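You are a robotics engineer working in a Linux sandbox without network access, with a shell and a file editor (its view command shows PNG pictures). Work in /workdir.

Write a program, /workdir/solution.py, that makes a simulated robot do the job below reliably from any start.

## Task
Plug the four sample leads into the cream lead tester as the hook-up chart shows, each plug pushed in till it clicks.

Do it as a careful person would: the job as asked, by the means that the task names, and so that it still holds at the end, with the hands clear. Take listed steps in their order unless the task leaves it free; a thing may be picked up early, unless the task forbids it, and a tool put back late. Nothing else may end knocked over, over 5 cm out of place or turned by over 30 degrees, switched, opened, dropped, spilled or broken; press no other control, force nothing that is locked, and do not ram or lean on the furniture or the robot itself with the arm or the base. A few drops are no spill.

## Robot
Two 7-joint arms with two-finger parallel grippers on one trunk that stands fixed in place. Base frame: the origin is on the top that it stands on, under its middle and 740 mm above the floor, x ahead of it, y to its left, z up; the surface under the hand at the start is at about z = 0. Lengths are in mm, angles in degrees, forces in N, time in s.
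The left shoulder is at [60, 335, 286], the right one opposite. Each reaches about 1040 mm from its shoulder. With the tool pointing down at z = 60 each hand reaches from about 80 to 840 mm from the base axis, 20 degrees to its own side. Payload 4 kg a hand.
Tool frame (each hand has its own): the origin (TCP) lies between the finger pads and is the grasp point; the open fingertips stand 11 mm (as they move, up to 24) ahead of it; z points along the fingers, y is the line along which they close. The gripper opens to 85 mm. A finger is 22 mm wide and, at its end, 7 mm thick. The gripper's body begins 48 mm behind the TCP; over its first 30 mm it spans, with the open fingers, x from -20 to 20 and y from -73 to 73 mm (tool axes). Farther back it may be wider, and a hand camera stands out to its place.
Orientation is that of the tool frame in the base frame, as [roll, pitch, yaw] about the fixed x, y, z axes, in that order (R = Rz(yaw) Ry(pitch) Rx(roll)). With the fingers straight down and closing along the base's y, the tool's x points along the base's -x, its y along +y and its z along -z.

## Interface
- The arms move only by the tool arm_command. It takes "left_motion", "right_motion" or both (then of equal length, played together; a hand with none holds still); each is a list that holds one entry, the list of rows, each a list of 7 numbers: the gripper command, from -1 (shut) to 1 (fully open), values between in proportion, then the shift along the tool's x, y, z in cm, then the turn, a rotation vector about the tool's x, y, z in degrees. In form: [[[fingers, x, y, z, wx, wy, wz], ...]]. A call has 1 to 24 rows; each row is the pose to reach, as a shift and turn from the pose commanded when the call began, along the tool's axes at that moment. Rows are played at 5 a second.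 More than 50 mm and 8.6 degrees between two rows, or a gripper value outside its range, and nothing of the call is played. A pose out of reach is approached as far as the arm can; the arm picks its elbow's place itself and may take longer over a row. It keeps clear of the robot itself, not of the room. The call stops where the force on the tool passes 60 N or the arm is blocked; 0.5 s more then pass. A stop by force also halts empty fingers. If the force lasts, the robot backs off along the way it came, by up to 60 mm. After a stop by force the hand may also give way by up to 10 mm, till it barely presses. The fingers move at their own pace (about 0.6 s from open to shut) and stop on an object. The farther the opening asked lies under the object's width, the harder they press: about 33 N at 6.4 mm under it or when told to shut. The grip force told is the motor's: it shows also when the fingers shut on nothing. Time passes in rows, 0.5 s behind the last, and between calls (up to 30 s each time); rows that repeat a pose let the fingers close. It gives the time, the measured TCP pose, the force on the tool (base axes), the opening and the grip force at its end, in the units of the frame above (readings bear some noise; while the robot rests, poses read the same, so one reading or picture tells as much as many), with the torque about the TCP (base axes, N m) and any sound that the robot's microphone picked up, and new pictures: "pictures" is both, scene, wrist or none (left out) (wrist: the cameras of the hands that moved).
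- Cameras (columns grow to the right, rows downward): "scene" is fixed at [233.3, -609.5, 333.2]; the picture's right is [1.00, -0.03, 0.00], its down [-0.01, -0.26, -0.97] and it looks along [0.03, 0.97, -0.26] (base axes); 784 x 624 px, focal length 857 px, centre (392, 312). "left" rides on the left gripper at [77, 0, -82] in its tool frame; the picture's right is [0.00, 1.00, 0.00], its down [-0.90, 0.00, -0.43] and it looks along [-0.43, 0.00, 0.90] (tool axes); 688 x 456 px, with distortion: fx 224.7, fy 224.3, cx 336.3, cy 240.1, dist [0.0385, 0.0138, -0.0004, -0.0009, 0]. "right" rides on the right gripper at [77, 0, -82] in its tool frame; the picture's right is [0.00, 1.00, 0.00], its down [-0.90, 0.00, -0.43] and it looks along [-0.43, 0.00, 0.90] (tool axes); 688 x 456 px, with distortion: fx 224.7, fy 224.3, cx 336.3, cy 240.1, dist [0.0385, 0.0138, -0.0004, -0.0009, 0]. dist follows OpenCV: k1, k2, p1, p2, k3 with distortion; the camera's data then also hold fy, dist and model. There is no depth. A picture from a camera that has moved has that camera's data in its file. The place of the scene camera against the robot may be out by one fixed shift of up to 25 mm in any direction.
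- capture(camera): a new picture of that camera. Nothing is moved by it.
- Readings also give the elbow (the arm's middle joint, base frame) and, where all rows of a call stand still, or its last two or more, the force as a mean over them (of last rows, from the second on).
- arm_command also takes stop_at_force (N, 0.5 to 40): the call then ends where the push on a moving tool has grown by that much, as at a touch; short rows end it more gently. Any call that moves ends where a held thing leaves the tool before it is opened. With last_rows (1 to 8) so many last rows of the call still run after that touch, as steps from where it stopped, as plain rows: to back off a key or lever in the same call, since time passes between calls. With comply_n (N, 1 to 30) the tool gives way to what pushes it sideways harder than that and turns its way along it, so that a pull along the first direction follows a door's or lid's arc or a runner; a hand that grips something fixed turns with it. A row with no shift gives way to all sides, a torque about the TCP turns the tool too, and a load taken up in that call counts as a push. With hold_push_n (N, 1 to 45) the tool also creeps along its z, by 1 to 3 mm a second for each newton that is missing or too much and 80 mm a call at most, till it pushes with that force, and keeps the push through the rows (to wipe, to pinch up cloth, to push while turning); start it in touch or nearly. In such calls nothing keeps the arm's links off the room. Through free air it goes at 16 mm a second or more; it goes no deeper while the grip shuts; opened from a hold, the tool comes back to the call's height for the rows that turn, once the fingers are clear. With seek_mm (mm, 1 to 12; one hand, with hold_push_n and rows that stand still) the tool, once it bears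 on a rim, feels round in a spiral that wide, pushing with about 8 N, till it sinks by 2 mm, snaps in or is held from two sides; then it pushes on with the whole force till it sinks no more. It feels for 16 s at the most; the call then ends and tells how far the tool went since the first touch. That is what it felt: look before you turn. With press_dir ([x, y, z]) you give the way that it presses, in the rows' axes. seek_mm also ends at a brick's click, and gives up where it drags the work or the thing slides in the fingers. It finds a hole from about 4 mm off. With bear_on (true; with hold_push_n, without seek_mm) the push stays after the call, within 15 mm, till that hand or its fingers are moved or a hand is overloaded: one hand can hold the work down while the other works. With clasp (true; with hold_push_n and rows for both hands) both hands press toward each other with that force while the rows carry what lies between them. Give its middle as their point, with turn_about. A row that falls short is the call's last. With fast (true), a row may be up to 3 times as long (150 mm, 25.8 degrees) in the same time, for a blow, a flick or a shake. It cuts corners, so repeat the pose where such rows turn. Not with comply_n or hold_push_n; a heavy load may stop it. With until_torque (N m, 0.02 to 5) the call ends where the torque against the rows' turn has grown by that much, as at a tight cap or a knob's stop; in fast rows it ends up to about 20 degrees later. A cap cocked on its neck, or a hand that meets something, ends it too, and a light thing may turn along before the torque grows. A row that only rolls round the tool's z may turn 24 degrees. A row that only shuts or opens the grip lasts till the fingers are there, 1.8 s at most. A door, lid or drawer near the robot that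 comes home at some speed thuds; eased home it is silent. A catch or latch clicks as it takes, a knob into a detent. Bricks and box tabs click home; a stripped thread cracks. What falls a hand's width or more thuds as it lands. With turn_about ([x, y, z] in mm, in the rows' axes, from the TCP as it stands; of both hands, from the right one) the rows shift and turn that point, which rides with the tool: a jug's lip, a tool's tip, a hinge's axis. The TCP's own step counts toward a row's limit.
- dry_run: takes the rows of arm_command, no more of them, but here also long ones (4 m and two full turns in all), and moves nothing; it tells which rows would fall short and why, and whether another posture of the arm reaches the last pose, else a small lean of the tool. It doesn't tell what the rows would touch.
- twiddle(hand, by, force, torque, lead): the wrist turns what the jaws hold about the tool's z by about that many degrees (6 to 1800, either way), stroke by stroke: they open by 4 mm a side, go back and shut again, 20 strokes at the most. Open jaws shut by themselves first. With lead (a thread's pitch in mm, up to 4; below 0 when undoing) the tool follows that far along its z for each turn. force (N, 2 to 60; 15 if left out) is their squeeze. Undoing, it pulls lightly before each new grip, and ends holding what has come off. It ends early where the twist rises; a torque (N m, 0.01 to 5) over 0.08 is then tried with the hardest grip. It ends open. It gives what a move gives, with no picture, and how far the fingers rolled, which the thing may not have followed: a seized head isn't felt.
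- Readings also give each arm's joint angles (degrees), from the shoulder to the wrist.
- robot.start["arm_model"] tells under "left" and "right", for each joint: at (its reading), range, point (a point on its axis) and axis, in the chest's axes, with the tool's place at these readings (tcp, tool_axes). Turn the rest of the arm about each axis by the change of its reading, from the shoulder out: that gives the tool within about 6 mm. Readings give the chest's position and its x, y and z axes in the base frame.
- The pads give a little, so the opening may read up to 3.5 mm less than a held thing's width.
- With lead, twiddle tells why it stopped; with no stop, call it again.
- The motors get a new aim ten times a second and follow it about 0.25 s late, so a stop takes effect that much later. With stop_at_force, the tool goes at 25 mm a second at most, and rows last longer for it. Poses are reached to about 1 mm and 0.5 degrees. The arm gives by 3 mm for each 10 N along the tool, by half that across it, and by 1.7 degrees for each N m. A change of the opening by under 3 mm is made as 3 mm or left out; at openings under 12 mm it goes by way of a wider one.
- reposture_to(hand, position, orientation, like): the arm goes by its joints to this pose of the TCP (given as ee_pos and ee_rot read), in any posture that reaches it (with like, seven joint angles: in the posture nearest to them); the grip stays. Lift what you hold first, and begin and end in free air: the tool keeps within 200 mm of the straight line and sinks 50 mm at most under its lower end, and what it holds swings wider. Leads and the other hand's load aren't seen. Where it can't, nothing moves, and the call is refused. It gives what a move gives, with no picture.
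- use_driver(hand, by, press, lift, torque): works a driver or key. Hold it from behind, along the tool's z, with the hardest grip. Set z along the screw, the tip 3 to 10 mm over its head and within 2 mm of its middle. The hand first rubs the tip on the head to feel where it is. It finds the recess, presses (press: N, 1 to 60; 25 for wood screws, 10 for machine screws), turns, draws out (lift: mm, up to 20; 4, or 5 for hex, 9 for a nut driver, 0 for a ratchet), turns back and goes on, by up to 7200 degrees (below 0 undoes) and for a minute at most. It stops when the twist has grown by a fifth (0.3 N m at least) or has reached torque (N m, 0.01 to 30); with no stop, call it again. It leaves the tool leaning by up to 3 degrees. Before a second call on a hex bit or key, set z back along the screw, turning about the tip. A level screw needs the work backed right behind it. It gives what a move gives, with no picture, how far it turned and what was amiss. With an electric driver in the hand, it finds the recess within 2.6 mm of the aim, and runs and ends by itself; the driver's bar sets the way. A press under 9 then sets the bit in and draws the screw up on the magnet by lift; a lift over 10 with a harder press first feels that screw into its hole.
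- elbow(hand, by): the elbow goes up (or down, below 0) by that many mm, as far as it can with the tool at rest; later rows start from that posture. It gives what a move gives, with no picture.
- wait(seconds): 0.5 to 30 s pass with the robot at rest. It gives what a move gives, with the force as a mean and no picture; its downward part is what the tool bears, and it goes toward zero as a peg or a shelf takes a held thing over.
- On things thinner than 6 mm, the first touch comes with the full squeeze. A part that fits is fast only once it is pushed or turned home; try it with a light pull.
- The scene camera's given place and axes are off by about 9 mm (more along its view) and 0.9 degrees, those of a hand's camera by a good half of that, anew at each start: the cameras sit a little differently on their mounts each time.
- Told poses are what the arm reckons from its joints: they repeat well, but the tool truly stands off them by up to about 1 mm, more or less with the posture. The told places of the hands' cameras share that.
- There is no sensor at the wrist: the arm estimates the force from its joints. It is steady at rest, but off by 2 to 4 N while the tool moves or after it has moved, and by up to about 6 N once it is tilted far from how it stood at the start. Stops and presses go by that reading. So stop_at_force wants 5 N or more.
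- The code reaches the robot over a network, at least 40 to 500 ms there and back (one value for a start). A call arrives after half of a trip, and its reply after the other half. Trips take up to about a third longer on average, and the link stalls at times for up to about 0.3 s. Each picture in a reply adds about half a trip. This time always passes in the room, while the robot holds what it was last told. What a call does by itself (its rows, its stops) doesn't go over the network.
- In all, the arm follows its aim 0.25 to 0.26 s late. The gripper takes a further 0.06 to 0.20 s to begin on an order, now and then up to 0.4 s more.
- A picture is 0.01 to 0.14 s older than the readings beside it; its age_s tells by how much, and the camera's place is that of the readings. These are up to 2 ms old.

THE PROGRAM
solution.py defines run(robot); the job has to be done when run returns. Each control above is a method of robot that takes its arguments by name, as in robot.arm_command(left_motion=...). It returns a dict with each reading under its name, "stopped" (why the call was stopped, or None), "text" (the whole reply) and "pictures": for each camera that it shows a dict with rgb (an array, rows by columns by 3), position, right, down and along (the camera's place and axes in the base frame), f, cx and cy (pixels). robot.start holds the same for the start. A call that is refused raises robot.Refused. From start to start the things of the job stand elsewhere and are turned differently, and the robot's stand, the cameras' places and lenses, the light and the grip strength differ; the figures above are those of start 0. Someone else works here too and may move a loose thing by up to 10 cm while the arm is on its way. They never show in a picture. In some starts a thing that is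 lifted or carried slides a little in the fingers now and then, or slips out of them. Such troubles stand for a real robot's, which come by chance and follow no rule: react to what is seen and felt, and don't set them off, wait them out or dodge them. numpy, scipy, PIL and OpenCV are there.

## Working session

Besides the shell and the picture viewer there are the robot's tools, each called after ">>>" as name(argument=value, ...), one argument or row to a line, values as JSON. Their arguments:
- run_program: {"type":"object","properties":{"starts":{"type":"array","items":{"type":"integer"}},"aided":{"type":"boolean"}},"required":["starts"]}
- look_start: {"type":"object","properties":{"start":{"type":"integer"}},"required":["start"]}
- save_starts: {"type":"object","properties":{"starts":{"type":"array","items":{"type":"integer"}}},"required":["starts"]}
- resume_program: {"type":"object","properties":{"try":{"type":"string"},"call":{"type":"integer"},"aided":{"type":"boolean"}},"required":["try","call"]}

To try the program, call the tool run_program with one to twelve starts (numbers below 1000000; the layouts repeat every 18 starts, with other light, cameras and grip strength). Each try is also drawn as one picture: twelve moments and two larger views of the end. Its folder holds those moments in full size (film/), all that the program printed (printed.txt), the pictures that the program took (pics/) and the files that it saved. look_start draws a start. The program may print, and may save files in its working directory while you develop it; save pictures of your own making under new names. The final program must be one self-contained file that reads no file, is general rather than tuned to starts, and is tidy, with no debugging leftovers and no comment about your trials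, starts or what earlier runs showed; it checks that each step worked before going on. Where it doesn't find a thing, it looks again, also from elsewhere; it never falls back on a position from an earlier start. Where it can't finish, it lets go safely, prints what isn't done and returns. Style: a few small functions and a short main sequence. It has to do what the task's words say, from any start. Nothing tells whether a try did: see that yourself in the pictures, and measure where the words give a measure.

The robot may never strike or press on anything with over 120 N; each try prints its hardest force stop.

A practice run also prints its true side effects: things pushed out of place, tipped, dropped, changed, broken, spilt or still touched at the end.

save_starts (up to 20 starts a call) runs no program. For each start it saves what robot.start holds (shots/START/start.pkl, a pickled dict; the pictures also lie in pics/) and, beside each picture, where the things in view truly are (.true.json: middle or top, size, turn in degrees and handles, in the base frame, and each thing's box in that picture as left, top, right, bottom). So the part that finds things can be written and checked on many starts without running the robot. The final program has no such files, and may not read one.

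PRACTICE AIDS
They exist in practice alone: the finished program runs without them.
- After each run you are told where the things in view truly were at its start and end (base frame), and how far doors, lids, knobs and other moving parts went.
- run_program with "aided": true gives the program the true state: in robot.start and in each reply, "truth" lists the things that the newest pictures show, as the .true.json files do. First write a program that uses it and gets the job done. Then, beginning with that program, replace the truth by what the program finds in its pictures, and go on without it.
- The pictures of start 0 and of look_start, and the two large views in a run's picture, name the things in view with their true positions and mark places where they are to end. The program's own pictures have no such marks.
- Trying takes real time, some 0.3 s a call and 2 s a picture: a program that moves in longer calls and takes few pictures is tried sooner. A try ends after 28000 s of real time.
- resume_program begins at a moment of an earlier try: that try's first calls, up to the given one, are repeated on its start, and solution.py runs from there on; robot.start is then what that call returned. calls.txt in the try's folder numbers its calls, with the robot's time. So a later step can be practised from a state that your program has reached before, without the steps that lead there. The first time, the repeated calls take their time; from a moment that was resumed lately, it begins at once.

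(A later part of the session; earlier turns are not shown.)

```bash
cd /workdir && cat src/45_plan.py
```

```text
# ---------------------------------------------------------------- planning

TIP = 24.4  # how far the fingertips stand ahead of the TCP when they hold a plug
RAISED = 6.0  # this much above a grasp, the fingertips clear the leads and the fingers' links clear the plugs
NARROW = 20.0  # an opening that just passes over a plug's body
EDGING = 20.0  # the fingers open by this much more to edge other plugs aside
CARRY_Z = 90.0  # at this height a held plug passes over seated ones and their leads


def cover_cost(point, sockets):
    """How much a lead that hangs between two sockets is in the way of a plug at this point."""
    ys = [SOCKET_Y[name] for name in sockets]
    tip = -30 - np.sqrt(max(140 ** 2 - (ys[0] - ys[1]) ** 2 / 4, 40 ** 2))
    loop = np.float32([[0, ys[0]], [-55, ys[0]], [tip, np.mean(ys)], [-55, ys[1]], [0, ys[1]]])
    inside = cv2.pointPolygonTest(loop, point[:2].tolist(), True)
    return float(ramp(abs(inside), 45, 10)) + 0.3 * (inside > 0)


def next_colour(chart, points):
    """The lead to begin with, so that finished leads hang least over plugs that still wait."""
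    def cost(order):
        return sum(cover_cost(point, chart[early])
                   for early, late in itertools.combinations(order, 2) for point in points[late])
    return min(itertools.permutations(points), key=cost)[0]


def first_move_cost(point, partner, name):
    """A lead's first move should spread its two ends: else the partner is twisted over or dragged off."""
    spread = (SOCKET_Y[name] - partner[1]) * np.sign(point[1] - partner[1])
    distance = np.hypot(SOCKET_Y[name] - partner[1], partner[0] + 10)
    crossing = (point[1] > partner[1]) != name.isdigit()
    return max(130 - spread, 0) + max(distance - 200, 0) + 40 * crossing


def next_move(job, plugs):
    """The plug to take next and its socket."""
    loose = {colour: [plug for plug in plugs if plug.colour == colour] for colour in COLOURS}
    ready = [colour for colour in COLOURS if loose[colour]]
    if not ready:
        raise Trouble("no loose plug is in view")
    ready = [colour for colour in ready if job.failures[colour] <= min(job.failures[other] for other in ready) + 3]
    points = {colour: [job.tester.into(plug.pose.at) for plug in loose[colour]] for colour in ready}
    begun = [colour for colour in ready if len(job.free(colour)) == 1]
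    colour = begun[0] if begun else next_colour(job.chart, points)
    doubts = [400 * max(0.8 - plug.score, 0) + sum(100 * (np.linalg.norm(plug.pose.at - at) < 15) for at in job.missed)
              for plug in loose[colour]]
    moves = [(doubt + first_move_cost(points[colour][index], points[colour][index - 1], name), index, name)
             for index, doubt in enumerate(doubts) for name in job.free(colour)]
    _, index, name = min(moves)
    return loose[colour][index], name


def gripper_gap(place, opening, points):
    """How far the gripper stays from the nearest of some points."""
    x, y, back = upright(place).into(points).T
    half_width = opening / 2 + np.interp(back, [-20, -19, 12, 15, 72], [7.5, 13.5, 13.5, 31, 54])
    half_depth = np.interp(back, [-4, -2, 18, 20, 76, 80], [11, 16, 16, 20, 20, 54])
    return np.max([abs(x) - half_depth, abs(y) - half_width, -TIP - back], 0).min(initial=99)


def obstacles(job, plug):
    """Points round a plug: on the tester and the seated plugs, and on the other loose plugs."""
    shape = np.concatenate([surface(box) for box in (BODY, NOSE, BOOT)])
    fixed = [job.tester.out(surface(TESTER)), *(seat(job.tester, name).out(shape) for name in job.seated)]
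    loose = [np.zeros((0, 3)), *(other.pose.out(shape) for other in job.others)]
    return [points[np.linalg.norm((points - plug.pose.at)[:, :2], axis=1) < 220]
            for points in map(np.concatenate, (fixed, loose))]


def clutter(views, plug, course, others):
    """Points round a plug where the pictures leave room for other leads: on the bench, and hanging above it."""
    frame, heights = flat_pose(*plug.pose.at[:2], plug.pose.yaw), np.array([3.0, 8.0, *np.arange(15, 52, 3)])
    layer = grid(frame.at, frame.axes[:, 1], frame.axes[:, 0], np.arange(-100, 101, 2.0), np.arange(-150, 81, 2.0))
    taken = np.ones((len(heights), *layer.shape[:2]), bool)
    grown = lambda mask: cv2.dilate(mask, None, iterations=2)
    for view in views:
        bodies = grown(sum(view.silhouette(each.pose, (BODY, NOSE)) for each in (plug, *others))) > 0
        tail = grown(view.silhouette(plug.pose, [BOOT - [[25, 0, 2], [0, 0, 0]]])
                     + sum(view.silhouette(pose, [BOOT + [15, 0, 0]]) for pose in course)) > 0
        foreign = sum(view.shades[colour] for colour in COLOURS[:3] if colour != plug.colour)
        empty = np.where(bodies, 1 - foreign, view.shades["bare"] + tail * grown(view.shades[plug.colour]))
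        taken &= [view.sample(empty, layer + z * UP) < 0.5 for z in heights]
    return layer[taken[:2].any(0)], layer[taken[2:].any(0)]


def area_under(points, place, behind, ahead, half_width):
    """The square millimetres that clutter takes up of a rectangle round the fingertips."""
    x, y, _ = flat_pose(*upright(place).out([0, 0, -TIP])[:2], place[3]).into(points).T
    return 4.0 * ((x >= -behind) & (x <= ahead) & (abs(y) <= half_width)).sum()


@dataclass
class Grasp:
    cost: float
    place: np.ndarray
    opening: float  # on the way in
    square: bool  # on the plug's body, fit for plugging in; any other grasp serves to move the plug
    lean: float = 0.0  # against the plug, to keep the gripper off the tester
    way: list = None  # the places that lead to just above it
    crowded: bool = False  # other plugs have to be edged aside

    @property
    def snug(self):
        """The opening for the last step down."""
        return NARROW if self.square else self.opening


def body_grasp(pose, lean=0.0, ahead=0.0, aside=0.0):
    """The place from which the fingers hold a plug's body, their front corners 4 mm behind its front."""
    corner = pose.nudged([6 + ahead, aside, 22 * np.sin(np.radians(lean)) - 4.7, 0, -lean, 0])
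    frame = corner.nudged([-11, 0, TIP, 0, 0, 0])
    tips = frame.out(corners([[-11, -NARROW / 2 - 7, -TIP], [11, NARROW / 2 + 7, 0]]))
    return moved(place_of(frame), UP * max(1.2 - tips[:, 2].min(), 0))


def possible_grasps(plug, course):
    """Where the fingers could shut on a plug or on its lead, with a cost for being off the best place."""
    yaw, pitch, roll = plug.pose.angles
    roll = wrap(2 * roll) / 2
    roll = roll if abs(roll) < 62 else roll - 90 * np.sign(roll)
    level = Pose(plug.pose.at, turn("ZYX", yaw, pitch, np.clip(roll, -25, 25)))
    stances = (0, 27), (-2, 27), (2, 27), (0, 22)
    for lean, ahead, (aside, opening) in itertools.product((0, 15, 30), (0, -3, 3), stances):
        cost = (1.2 - ahead / 8) * lean + 3 * (abs(ahead) + abs(aside)) + 2 * (27 - opening)
        yield Grasp(cost, body_grasp(level, lean, ahead, aside), opening, True, lean)
    for (index, pose), askew in itertools.product(enumerate(course), (0, -28, 28)):
        place = place_at(pose.at + (TIP - 2.3) * UP, pose.yaw + askew)
        yield Grasp(90 + 6 * index + 0.5 * abs(askew), place, NARROW, False)
    for lean, askew in itertools.product((0, 15, 30), (-52, -28, 28, 52)):
        place = body_grasp(Pose(plug.pose.at, turn("z", yaw + askew)), lean, 5 + lean / 8)
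        yield Grasp(100 + lean + 0.7 * abs(askew), place, 22 + 0.45 * abs(askew), False)


def ways_in(grasp, hanging, skim):
    """Ways down where nothing hangs and in from there, pushing leads aside, each with its cost."""
    raised, ahead, half_width = moved(grasp.place, RAISED * UP), turn("z", grasp.place[3]), grasp.opening / 2 + 9
    for x, y in itertools.product((0, -12, -24, -36, -48, 14, 28, 42), (0, -12, 12, -24, 24, -36, 36, -48, 48)):
        down = moved(raised, ahead @ [x, 0, 0])
        entry = at_height(moved(down, ahead @ [0, y, 0]), max(skim, down[2]))
        cost = 0.5 * abs(x) + 0.7 * abs(y) + 2 * area_under(hanging, entry, 15 + grasp.lean / 2, 27, half_width)
        yield cost, [entry, at_height(down, entry[2]), down, raised]


def plan_grasp(job, views, plug):
    """The best grasp that the gripper has room for, away from places that were tried in vain."""
    course = lead_course(views, plug)
    (lying, hanging), (fixed, loose) = clutter(views, plug, course, job.others), obstacles(job, plug)
    fits = lambda place, opening: gripper_gap(place, opening, fixed) > 3 and gripper_gap(place, opening, loose) > 1
    grasps = []
    for grasp in possible_grasps(plug, course):
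        raised = moved(grasp.place, RAISED * UP)
        grasp.crowded = gripper_gap(grasp.place, grasp.snug, loose) < 2
        widest = max(grasp.opening, grasp.snug + EDGING * grasp.crowded)
        if (fits(raised, grasp.opening) and gripper_gap(raised, widest, fixed) > 3
                and gripper_gap(grasp.place, grasp.snug, fixed) > 3):
            grasp.cost += (12 * grasp.crowded + 0.4 * area_under(lying, grasp.place, 12, 12, grasp.snug / 2 + 9)
                           + sum(120 * ramp(np.linalg.norm((grasp.place - tried.place)[:2]), 14, 7)
                                 for tried in job.tried if tried.square == grasp.square))
            grasps.append(grasp)
    grasps.sort(key=lambda grasp: grasp.cost)
    chosen = [grasp for grasp in grasps if grasp.square][:12] + [grasp for grasp in grasps if not grasp.square][:20]
    skim = plug.pose.out(corners(BODY))[:, 2].max() + 2 + TIP
    options = [(grasp.cost + cost, grasp, way) for grasp in chosen for cost, way in ways_in(grasp, hanging, skim)]
    for _, grasp, way in sorted(options, key=lambda option: option[0]):
        legs = itertools.pairwise([moved(way[0], 40 * UP), *way])
        if all(fits(place, grasp.opening) for leg in legs for place in np.linspace(*leg, 5)):
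            grasp.way = way
            return grasp
    raise Trouble(f"there is no room to take the {plug.colour} plug")


def free_spot(job, pose):
    """A new place on the bench for a plug, near where it is, that is clear of plugs and of hanging leads."""
    start, sideways = job.tester.into(pose.at), abs(pose.axes[:, 0] @ job.tester.axes[:, 1])
    finished = [names for names in job.chart.values() if set(names) <= set(job.seated)]

    def cost(spot):
        way = (spot - start)[:2]
        return (abs(way[0]) + 1.5 * abs(way[1]) + 5 * max(28 - np.linalg.norm(way), 0)
                + 5 * max(spot[0] + 60 + 35 * sideways, 0)
                + sum(5 * max(48 - np.linalg.norm(spot - job.tester.into(other.pose.at)), 0) for other in job.others)
                + sum(2 * max(40 - np.linalg.norm(spot - used), 0) for used in job.spots)
                + sum(100 * cover_cost(spot, names) for names in finished))
    job.spots.append(min((np.array([x, y, 6.0]) for x in range(-155, -60, 10) for y in range(-170, 201, 10)), key=cost))
    return job.tester.out(job.spots[-1])


def carry_path(job, start, end, colour):
    """From a grasp to a socket: back from the tester, then across, low as long as no seated lead is near."""
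    tester = job.tester
    behind = lambda place: moved(place, tester.axes[:, 0] * min(-70 - tester.into(place[:3])[0], 0))
    seated_ys = [SOCKET_Y[name] for name in job.seated]
    path, z = [], CARRY_Z if colour in job.seated.values() else start[2]
    for place in [*np.linspace(start, behind(start), 4), *np.linspace(behind(start), behind(end), 12)[1:]]:
        if seated_ys and min(seated_ys) - 65 < tester.into(place[:3])[1] < max(seated_ys) + 65:
            z = CARRY_Z
        path.append(at_height(place, max(z, place[2])))
    return path + [at_height(end, path[-1][2]), end]
```

```bash
cd /workdir && cat src/50_steps.py; cat dev/wrap.py; cat mk.sh; cat dev/ed.py; cat dev/s.sh
```

```text
# ---------------------------------------------------------------- the steps of the job

LOOKOUTS = [(310, 0), (260, 150), (260, -150), (380, 0), (250, 0)]  # points from above which the tester is sought


class Job:
    """The hands, and what is known of the tester, the chart and the plugs."""

    def __init__(self, robot):
        self.hands = [Hand(robot, side) for side in ("left", "right")]
        self.worker = self.tester = self.labels = self.chart = None
        self.seated, self.proud = {}, {}  # by socket: the colour of its plug, and how far that is short of home
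        self.others = []  # the loose plugs beside the one in work
        self.forget_attempts()
        self.failures = Counter()

    def forget_attempts(self):
        """Since the last click: where plugs were gone for, the grasps tried, and the places used for setting down."""
        self.missed, self.tried, self.spots = [], [], []

    def in_front(self, x, y, z, yaw=0.0, lean=0.0, roll=0.0):
        """A place given in the tester's frame."""
        return place_at(self.tester.out([x, y, z]), self.tester.yaw + yaw, lean, roll)

    @property
    def helper(self):
        return self.hands[self.worker is self.hands[0]]

    def call_in(self, hand):
        """Make a hand the working one, with the other out of its way."""
        self.worker = hand
        if not self.helper.parked:
            self.helper.park()
        if hand.parked:
            hand.come_in()

    def free(self, colour):
        """The sockets that still wait for a lead."""
        return [name for name in self.chart[colour] if name not in self.seated]

    def missing(self):
        return [name for name in SOCKET_Y if name not in self.seated or name in self.proud]


def locate_tester(job, x, y):
    """The tester's rough pose, from high above a point."""
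    rough = find_tester(job.worker.look_from(place_at([x, y, 280], 0, 25)))
    if not rough:
        raise Trouble("the tester is not in view")
    job.tester = rough


def calibrate(job, x, y):
    """Find the tester, and the true place of the working hand's camera, from several views of the sockets."""
    hand, away = job.worker, job.worker.outward
    locate_tester(job, x, y)
    places = [(-25, 0, 135, 0, 25), (-25, -away * 20, 125, away * 35, 20), (-70, -away * 50, 125, away * 75, 0),
              (-25, -away * 90, 125, 0, 0), (-25, away * 40, 125, 0, 0), (0, 0, 160, 0, 12)]
    views = [hand.look_from(job.in_front(*place)) for place in places]
    job.tester, hand.mount = fit_tester(views, job.tester, socket_frames(), rough=True, calibrate=True)
    job.labels = top_labels(View(views[-1].picture, hand.mount), job.tester)


def look_at_chart(job, y, yaw, lean):
    job.chart = read_chart(job.worker.look_from(job.in_front(0, y, 250, yaw, lean)), job.tester, job.labels)


def prepare(job):
    """Bring both arms into their postures, calibrate both cameras and read the chart."""
    for hand in sorted(job.hands, key=lambda hand: -hand.outward * hand.place[1]):
        hand.park()
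    for hand in job.hands:
        job.call_in(hand)
        first_success(partial(calibrate, job), LOOKOUTS)
    first_success(partial(look_at_chart, job), [(0, 0, 60), (0, 15, 66), (0, -15, 66), (80, 0, 55), (-80, 0, 55)])


def refind_tester(job, x, y):
    locate_tester(job, x, y)
    view = job.worker.look_from(job.in_front(0, 0, 160, 0, 12))
    job.tester, _ = fit_tester([view], job.tester, job.labels, rough=True)


def overview(job):
    """Two pictures of the bench before the tester; they bring the tester's pose up to date."""
    views = [job.worker.look_from(job.in_front(-45, y * job.worker.outward, 190)) for y in (110, -110)]
    job.tester, _ = fit_tester(views, job.tester, job.labels)
    return views


def survey(job):
    """Check the seated plugs and list the loose ones; while some are missing, look from further places."""
    try:
        views = overview(job)
    except Trouble:
        first_success(partial(refind_tester, job), LOOKOUTS)
        views = overview(job)
    gaps = {name: seat_gap(views, job.tester, name) for name in job.seated}
    job.seated = {name: colour for name, colour in job.seated.items() if gaps[name] is not None}
    job.proud = {name: gaps[name] for name in job.seated if gaps[name] >= 2}
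    wanted = [colour for colour in COLOURS for _ in job.free(colour)]
    if not wanted:
        return []
    found = [plug for view in views for plug in loose_plugs(view, job.tester, job.seated, wanted)]
    for x, y, yaw in ((0, -240, -15), (0, 240, 15), (-10, 0, 0), (-110, 0, 0)):
        if sum(plug.score > 0.78 for plug in sort_out(views, found, wanted)) == len(wanted):
            break
        views.append(job.worker.look_from(job.in_front(x, y, 190, yaw)))
        found += loose_plugs(views[-1], job.tester, job.seated, wanted)
    return sort_out(views, found, wanted)


def inspect(job, plug):
    """A close look at a plug from either side and from right above."""
    flat, views = flat_pose(*plug.pose.at[:2], plug.pose.yaw), []
    for x, y in ((60, -50), (60, 50), (-5, 0)):
        point = job.tester.into(flat.out([x, y, TRAVEL_Z]))
        point[0] = min(point[0], max(35, job.tester.into(flat.at)[0]))
        views.append(job.worker.look_from(place_at(job.tester.out(point), flat.yaw), 50))
    seen = measure_plug(views, job.tester, plug)
    shares = boot_shares(views, seen.pose)
    likeliest = max(shares, key=shares.get)
    if shares[likeliest] > shares[seen.colour] + 0.6 and job.free(likeliest):
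        seen.colour = likeliest
    least = 1.05 if job.failures[plug.colour] < 2 else 0.85
    if seen.score + plug.score < least or shares[likeliest] > shares[seen.colour] + 0.75:
        raise Trouble(f"the {plug.colour} plug is not where it was seen")
    return seen, views


def close_on(hand, grasp):
    """Go in along the grasp's way and shut the fingers; returns how far above the grasp they were held up."""
    hand.go(*grasp.way, stride=8, slack=3, stop_at_force=10)
    if grasp.crowded:
        hand.grip(grasp.snug + EDGING)
    hand.grip(grasp.snug)
    hand.play([grasp.place] * 3)
    short = hand.actual[2] - grasp.place[2]
    if short > 5:
        raise Trouble("something lies under the fingertips")
    if short > 2.2:
        hand.play([moved(hand.actual, UP)] * 2)
    hand.grip(0)
    if not (11 if grasp.square else 1.5) < hand.width < grasp.snug - 0.5:
        raise Trouble(f"the fingers shut to {hand.width} mm, which is no hold on the plug")
    return short


def pick(job, plug, grasp):
    """Take the plug and lift it a little. Returns its pose in the hand, and whether it is fit for plugging in."""
    hand, entry = job.worker, grasp.way[0]
    hand.opening = grasp.opening
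    job.tried.append(grasp)
    hand.go(at_height(entry, TRAVEL_Z), at_height(entry, 100))
    try:
        short = close_on(hand, grasp)
    except Trouble:
        hand.grip(grasp.opening)
        hand.go(*(at_height(place, max(hand.place[2], entry[2])) for place in (hand.place, entry)), stride=8)
        raise
    frame = upright(hand.actual)
    held = Pose(frame.into(plug.pose.at), frame.axes.T @ plug.pose.axes)
    if grasp.square:
        held = Pose(held.at * [1, 0, 1], turn("y", grasp.lean))
    fit = grasp.square and short <= 2.2 and 13.5 < hand.width < 15.5
    hand.go(*[moved(place, 2 * UP) for place in grasp.way[::-1][:4 if grasp.square else 1]], stride=8, stop_at_force=8)
    return held, fit


def shift_to_free_spot(job, held):
    """Carry the held plug over a free spot, as far as its lead lets it go."""
    hand = job.worker
    pose = upright(hand.place).carrying(held)
    x, y, _ = (free_spot(job, pose) - pose.at) @ job.tester.axes
    with suppress(Trouble):
        hand.go(*(moved(hand.place, job.tester.axes @ [x, aside, 0]) for aside in (0, y)), stride=8, stop_at_force=8)


def set_down(job, held):
    hand = job.worker
    shift_to_free_spot(job, held)
    with suppress(Trouble):
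        hand.go(moved(hand.place, UP * min(8 - upright(hand.place).out(held.at)[2], 0)), stride=8, stop_at_force=7)
    hand.let_go()


def tip_over(job, held):
    """Roll a plug that was taken on its narrow side so that it falls flat, each time the other way round."""
    hand, first = job.worker, (-1) ** len(job.spots)
    shift_to_free_spot(job, held)
    point = np.array([*upright(hand.place).out(held.at)[:2], 26])
    drawn_back = lambda place, by: moved(place, by * upright(place).axes[:, 2])
    for way, yaw in itertools.product((first, -first), job.tester.yaw + np.array([0, 30, -30, 55, -55])):
        level, rolled, beyond = (holding(held, Pose(point, turn("ZX", yaw, way * roll))) for roll in (0, 55, 63))
        if (gripper_gap(rolled, 30, job.tester.out(surface(TESTER))) > 5
                and hand.reaches(level, beyond, drawn_back(beyond, 50))):
            hand.go(at_height(hand.place, level[2]), level, rolled, stop_at_force=20)
            hand.grip(30)
            hand.go(drawn_back(rolled, 25), moved(level, 45 * UP), stop_at_force=20)
            break
    hand.let_go()


def facing(job, held, name, gap):
    """The place that has the held plug's nose straight before a socket, gap short of the face."""
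    return holding(held, seat(job.tester, name, gap + np.ptp(NOSE[:, 0])))


def bear_down(hand):
    """Press on what lies just under the fingertips with about 47 N."""
    if not hand.play([moved(hand.place, -4 * row * UP) for row in range(1, 6)], stop_at_force=8)["stopped"]:
        raise Trouble("the helping hand found nothing to bear on")
    rest = hand.force[2]
    for _ in range(2):
        hand.play([moved(hand.place, -UP * np.clip(0.4 * (47 + rest - hand.force[2]), -5, 12))] * 3)
    if hand.force[2] - rest < 25:
        raise Trouble("the helping hand does not bear on the tester")


@contextmanager
def tester_held(job, name):
    """The other hand presses its fingertips on the tester's top, beside the working hand."""
    helper, out = job.helper, job.helper.outward
    touch = job.in_front(65, out * min(out * SOCKET_Y[name] + 90, 150), TOP + 7, roll=-35 * out)
    touch[:3] = upright(touch).out([0, 0, 27])
    clear = moved(touch, [0, out * 150, 110])
    helper.opening = 0
    try:
        helper.go(at_height(moved(clear, [0, out * 60, 0]), 330), clear, stride=48, slack=30)
        helper.go(moved(touch, [0, out * 12, 25]), touch, stride=25)
        bear_down(helper)
        yield
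    finally:
        helper.go(moved(helper.actual, [0, 0, 8]), moved(helper.actual, [0, out * 8, 40]), clear, stride=25, slack=30)
        helper.park()


def aim(job, held, name, colour):
    """Check the plug in the hand, and correct the tester's pose by the socket, which shows between the fingers."""
    hand, frames = job.worker, socket_frames()
    view = hand.go(moved(facing(job, held, name, 17), -0.3 * hand.place[4] * UP), stride=6, picture=True)
    pose = upright(hand.actual).carrying(held)
    shares = boot_shares([view], pose)
    if not -4 < nose_shift(view, pose) < 4.5:
        raise Trouble(f"the {colour} plug has shifted in the fingers")
    if max(shares, key=shares.get) != colour:
        raise Trouble(f"the plug in the hand is not the {colour} one")
    spots, point = spot_marks(view, job.tester, frames, least=0.5), job.tester.out(frames.point(name))
    if name not in spots:
        raise Trouble(f"socket {name} does not show in front of the plug")
    shift = least_squares(lambda xy: view.project(point + [*xy, 0]) - spots[name], [0, 0]).x
    job.tester = Pose(job.tester.at + [*shift, 0], job.tester.axes)


def push(job, start, rest):
    """Push the plug straight in from a place, in small steps that give way sideways; True if it clicks."""
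    hand, axes = job.worker, job.tester.axes
    hand.go(start, stride=10, slack=12)
    force, depth = np.zeros(3), -3.0
    for _ in range(16):
        target = moved(hand.place, axes @ [4.5, *(0.2 * force[1:])])
        target[3:] += 0.7 * (start - hand.actual)[3:]
        reply = hand.play([(hand.place + target) / 2, target, target, target])
        force, before, depth = (hand.force - rest) @ axes, depth, (hand.actual - start)[:3] @ axes[:, 0] - 3
        on_rim = depth < min(before + 0.4, 2)
        if "snap" in reply["text"] or reply["stopped"] or -force[0] > (14 if on_rim else 48) or depth > 16:
            break
    easing = hand.play([(hand.place + hand.actual) / 2, hand.actual, hand.actual])
    return "snap" in reply["text"] + easing["text"]


def insert(job, held, name, colour):
    """With the tester held, push the plug in till it clicks, trying a little off the aim if it meets the rim."""
    hand = job.worker
    with tester_held(job, name):
        aim(job, held, name, colour)
        hand.go(facing(job, held, name, 5), stride=10, slack=12)
        job.seated[name], rest = colour, hand.force
        for aside, up in ((0, 0), (0, 2), (0, -2), (0, 4), (1.8, 0.5), (-1.8, 0.5), (0, 6), (0, -4)):
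            start = moved(facing(job, held, name, 3), job.tester.axes @ [0, aside, up])
            if push(job, start, rest):
                break
            hand.go(moved(start, -3 * job.tester.axes[:, 0]), stride=5, slack=12)
        else:
            hand.go(facing(job, held, name, 17), stride=5)
            raise Trouble(f"the {colour} plug did not click into socket {name}")
    hand.grip(24)
    hand.go(moved(hand.place, -3 * job.tester.axes[:, 0]), slack=12)
    hand.let_go()
    job.forget_attempts()


def choose_hand(job, plug, name):
    """A hand that reaches the plug well, if possible the working one."""
    x, y, _ = job.tester.into(plug.pose.at)
    places = [place_at(job.tester.out([before, y, 0]), plug.pose.yaw) for before in (x, -110 if x > -50 else x)]
    places.append(job.in_front(-30, SOCKET_Y[name], 0))
    return min(job.hands, key=lambda hand: max(0.5, *map(hand.strain, places))
               - 0.1 * (hand is job.worker) - 0.001 * hand.outward * SOCKET_Y[name] * (not job.missed))


def plug_in(job, plug, name):
    """Plug one end of a lead in and return True; if it lies badly for that, only move it to a better place."""
    hand = choose_hand(job, plug, name)
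    job.missed.append(plug.pose.at)
    job.call_in(hand)
    plug, views = inspect(job, plug)
    if name not in job.chart[plug.colour]:
        name = min(job.free(plug.colour), key=lambda name: np.linalg.norm(seat(job.tester, name).at - plug.pose.at))
    grasp = plan_grasp(job, views, plug)
    held, fit = pick(job, plug, grasp)
    if not fit:
        on_side = grasp.square and hand.width < 13.5
        (tip_over if on_side else set_down)(job, held)
        return False
    try:
        hand.go(*carry_path(job, hand.place, facing(job, held, name, 17), plug.colour), stride=8, stop_at_force=8)
        insert(job, held, name, plug.colour)
    except Trouble:
        if hand.opening == 0 and hand.width > 9:
            set_down(job, held)
        raise
    return True


def press_home(job, name):
    """Take a plug that stands out of its socket, and plug it in anew."""
    hand, pose = job.worker, seat(job.tester, name, job.proud[name])
    place = body_grasp(pose)
    hand.opening = 22
    hand.go(at_height(place, TRAVEL_Z))
    hand.go(place, stride=8, slack=3, stop_at_force=10)
    hand.grip(0)
    insert(job, Pose(upright(place).into(pose.at), np.eye(3)), name, job.seated[name])


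def work(job):
    """Look and plug in till a look shows all eight plugs at home; after a round without a click, change hands."""
    clicked = True
    for rounds_left in reversed(range(45)):
        hand, clicked, colour = job.worker if clicked else job.helper, False, None
        try:
            job.call_in(hand)
            plugs = survey(job)
            if not job.missing() or not rounds_left or job.failures.total() >= 18:
                return
            if job.proud:
                press_home(job, min(job.proud))
            else:
                plug, name = next_move(job, plugs)
                colour, job.others = plug.colour, [other for other in plugs if other is not plug]
                clicked = plug_in(job, plug, name)
        except Trouble as trouble:
            print(trouble)
            job.failures[colour] += 1
            job.worker.let_go()


def run(robot):
    job = Job(robot)
    try:
        prepare(job)
        work(job)
    except Trouble as trouble:
        print(trouble)
    for hand in job.hands:
        if not hand.parked:
            with suppress(Trouble):
                hand.let_go()
                hand.park()
    missing = job.missing()
    print(f"Not done: no plug is home in socket {', '.join(missing)}." if missing else "All four leads are plugged in.")

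# ---- development logging (not part of the final program)
import pickle,time,builtins,traceback,re,copy
np.set_printoptions(precision=1,suppress=True,linewidth=220)
LOG=open('log.txt','w'); REC=[]; SPY=None; STATES={}
RESUME=globals().get('RESUME')
def log(*a): builtins.print(*a,file=LOG,flush=True)
def brief(t): return re.sub(r'[;:] the commanded pose.*?(\)|$)',r'\1',str(t)).replace('the force on the tool changed by as much as was asked','touch').replace('stopped in ','')
def print(*a):
    a=[brief(x) for x in a]; log('PRINT',SPY.n if SPY else '',*a); builtins.print(*a)
class Spy:
    def __init__(s,r): s.r=r; s.start=r.start; s.Refused=r.Refused; s.truth=None; s.n=0; s.last=r.start; s.pics=[]
    def __getattr__(s,k):
        f=getattr(s.r,k)
        def g(**kw):
            try: out=f(**kw)
            except s.Refused as e: log('REFUSED',s.n,k,e); raise
            s.n+=1; s.last=out
            if out.get('pictures') and 'truth' in out: s.truth=out['truth']['things'] if isinstance(out['truth'],dict) else out['truth']
            for side,p in (out.get('pictures') or {}).items(): s.pics.append(0); p['tag']=f'p{len(s.pics)}'; p['truth']=[x for x in s.truth or [] if 'lead' in x['name']]
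            extra=[brief(l) for l in out['text'].split('\n') if not l.startswith(('left_','right_','chest','clock','right joints','left joints','stops so far','heard: snap'))]
            if kw.get('stop_at_force')==8 and len(kw.get('left_motion',kw.get('right_motion'))[0])==5 and out['stopped']: extra=[]
            st=[l for l in out['text'].split('\n') if l.startswith('stops so far')]
            F=[np.linalg.norm(out.get(h+'_contact_force',[0])) for h in ('left','right')]
            if max(F)>57 or re.search(r'passed|60 N|blocked',str(out.get('stopped'))): extra=['HARD',np.round(F),brief(out['stopped']),st]
            if k=='dry_run': extra=[e[:60] for e in extra]
            if extra: log('      #',s.n,k[:4],str(extra)[:200])
            return out
        return g
def tplug(at):
    P=[x for x in SPY.truth or [] if 'plug' in x['name']]
    return min(P,key=lambda x:np.linalg.norm(at-np.array(x['centre']))) if P else None
def tstr(at):
    t=tplug(at)
    return f"TRUE {t['name'][:3]} {np.array(t['centre'])-at} yaw {wrap(t['yaw']+90):.0f} tilt {t['tilt']} {t.get('foot_top_z')}" if t else ''
def slim(v):
    p={k:x for k,x in v.picture.items() if k!='rgb'}; p['mount']=v.mount; return p
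def hook(name,after):
    f=globals()[name]
    def g(*a,**k):
        r=f(*a,**k)
        try: after(r,*a,**k)
        except Exception: log(traceback.format_exc())
        return r
    globals()[name]=g
def P3(p): return (p.at,p.axes)
def state(job):
    return dict(tester=P3(job.tester),labels=job.labels.strip,chart=job.chart,seated=dict(job.seated),tried=[(g.place,g.square) for g in job.tried],worker=job.worker.side,
      others=[(P3(p.pose),p.colour) for p in job.others],hands=[(h.mount,h.opening,h.place.copy()) for h in job.hands])
def restore(job,S):
    job.tester=Pose(*S['tester']); job.labels=Marks(np.array([16.0,0.0,TOP]),np.array([1.0,0,0]),12,12,S['labels']); job.chart=S['chart']; job.seated=S['seated']; job.tried=[Grasp(0,t[0],27,t[1]) for t in S['tried'] if len(t)==2]
    for h,(m,o,p) in zip(job.hands,S['hands']):
        h.mount,h.opening,h.place,h.parked=m,o,p,h.side!=S['worker']
        if h.side==S['worker']: job.worker=h
hook('calibrate',lambda r,job,*a: log('calib',SPY.n,job.worker.side,job.tester.out([45,0,0]),round(job.tester.yaw,1),job.worker.mount,[x['centre'] for x in SPY.truth or [] if 'tester' in x['name']]))
hook('look_at_chart',lambda r,job,*a: log('chart',SPY.n,' '.join(c[0]+''.join(n) for c,n in job.chart.items())))
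hook('loose_plugs',lambda r,view,tester,seated,c: REC.append(('loose',slim(view),P3(tester),dict(seated))))
_survey=survey
def survey(job):
    STATES[SPY.n]=state(job); n=SPY.n; r=_survey(job)
    log('SURVEY',n,f"p{len(SPY.pics)} {SPY.last['clock']:.0f}s",job.tester.at[:2],round(job.tester.yaw,1),''.join(sorted(job.seated)),job.proud or '',' '.join(f"{p.colour[0]}({job.tester.into(p.pose.at)[0]:.0f},{job.tester.into(p.pose.at)[1]:.0f},{p.pose.yaw:.0f}{'|%d'%(p.score*100) if p.score<.9 else ''})" for p in r))
    return r
hook('next_move',lambda r,job,plugs: log(' move',r[0].colour,job.tester.into(r[0].pose.at)[:2],'->',r[1]))
def _m(r,views,tester,guess):
    REC.append(('measure',[slim(v) for v in views],P3(guess.pose),P3(tester),guess.colour))
    log('  inspect',views[0].picture['tag'],r.colour,round(float(r.score),2),'z%.1f'%r.pose.at[2],r.pose.angles,tstr(r.pose.out([-1,0,0])))
hook('measure_plug',_m)
_plan=plan_grasp
def plan_grasp(job,views,plug):
    REC.append(('grasp',[slim(v) for v in views],P3(plug.pose),plug.colour,state(job)))
    g=_plan(job,views,plug); w=g.way
    log('  grasp',len([r for r in REC if r[0]=='grasp'])-1,job.worker.side[0],'SQ' if g.square else 'TUG','crowded'*int(g.crowded),'cost %.0f'%g.cost,plug.pose.into(g.place[:3]),g.place[3:],g.opening,'entry',((w[0]-w[-1])[:3]@turn('z',w[0][3]))[:2])
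    return g
def _p(r,job,*a):
    if not r[1]: log('  held',SPY.n,r[0].at,r[1],job.worker.width)
hook('pick',_p)
hook('tip_over',lambda r,job,held,*a: log('  tip over',SPY.n,job.tester.into(job.worker.place[:3])[:2],a))
hook('set_down',lambda r,job,held,*a: log('  set down',SPY.n,job.tester.into(job.worker.place[:3])[:2],a))
_spot=spot_marks
def spot_marks(view,tester,marks,least=.74):
    r=_spot(view,tester,marks,least); globals()['LASTVIEW']=view; return r
_aim=aim
def aim(job,held,name,colour):
    h=job.worker; old=job.tester; go=h.go; V=[]
    def g(*a,**k): V.append(go(*a,**k)); return V[-1]
    h.go=g
    try: _aim(job,held,name,colour)
    finally:
        del h.go
        if V:
            U=upright(h.actual); t=tplug(U.out(held.at)); view=V[0]
            REC.append(('aim',slim(view),h.actual.copy(),P3(held),P3(old),name,h.width))
            log('  in hand',view.picture['tag'],held.at,h.width,'nose',nose_shift(view,U.carrying(held)),'aim',old.into(job.tester.at)[:2],*(('ERR',(U.into(np.array(t['centre']))-held.at)@held.axes+[1,0,0],'tilt',t['tilt'],t.get('foot_top_z')) if t else ()))
_push=push
def push(job,start,rest):
    h=job.worker; play=h.play; steps=[]
    def p(*a,**k):
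        r=play(*a,**k); steps.append(((h.actual-start)[:3]@job.tester.axes-[3,0,0],h.force@job.tester.axes)); return r
    h.play=p
    try: r=_push(job,start,rest)
    finally: del h.play
    other=[x for x in job.hands if x is not h][0]
    log('  push',r,SPY.n,' '.join(f"{n[0]:.1f}/{steps[0][1][0]-f[0]:.0f}" for n,f in steps[1:-1]),'| yz',steps[-2][0][1:],'F',steps[-2][1][1:],'helper',SPY.last[other.side+'_contact_force'])
    return r
_prepare=prepare
def prepare(job):
    if RESUME: restore(job,pickle.load(open(f'/workdir/runs/{RESUME[0]}/states.pkl','rb'))[RESUME[1]]); SPY.n=RESUME[1]
    else: _prepare(job)
_run=run
def run(robot):
    global SPY
    SPY=Spy(robot)
    try: _run(SPY)
    finally: pickle.dump(REC,open('rec.pkl','wb')); pickle.dump(STATES,open('states.pkl','wb'))
#!/bin/bash
# mk.sh [run call]: development build;  mk.sh final: the program alone
cd /workdir
if [ "$1" = final ]; then cat src/*.py > solution.py
else { cat src/*.py; echo; [ -n "$1" ] && echo "RESUME=('$1',$2)"; cat dev/wrap.py; } > solution.py; fi
python3 -m py_compile solution.py && python3 -m pyflakes solution.py 2>/dev/null | head
def sub(f,a,b):
    s=open(f).read(); assert s.count(a)==1,(f,a,s.count(a)); open(f,'w').write(s.replace(a,b))
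def cut(f,a,b,new):
    s=open(f).read(); i=s.index(a); j=s.index(b,i) if b else len(s); open(f,'w').write(s[:i]+new+s[j:])
D,T,P,H,L,S=['/workdir/src/'+n+'.py' for n in ('10_head','20_tester','30_plugs','40_hand','45_plan','50_steps')]; W='/workdir/dev/wrap.py'
#!/bin/bash
# the unusual lines of the logs of one run
for d in /workdir/runs/$1_*; do echo "== $(basename $d) $(grep -c '^SURVEY' $d/log.txt) surveys; max push $(grep -h 'push True' $d/log.txt | grep -o '/[0-9]* ' | tr -d '/ ' | sort -n | tail -1)"
grep -h "False\|TUG\|crowded\|  #\|PRINT\|REFUSED\|Traceback\|set down\|tip over" $d/log.txt | grep -v "out of reach\|All four\|held.*False" | cut -c1-${2:-150}; done
```

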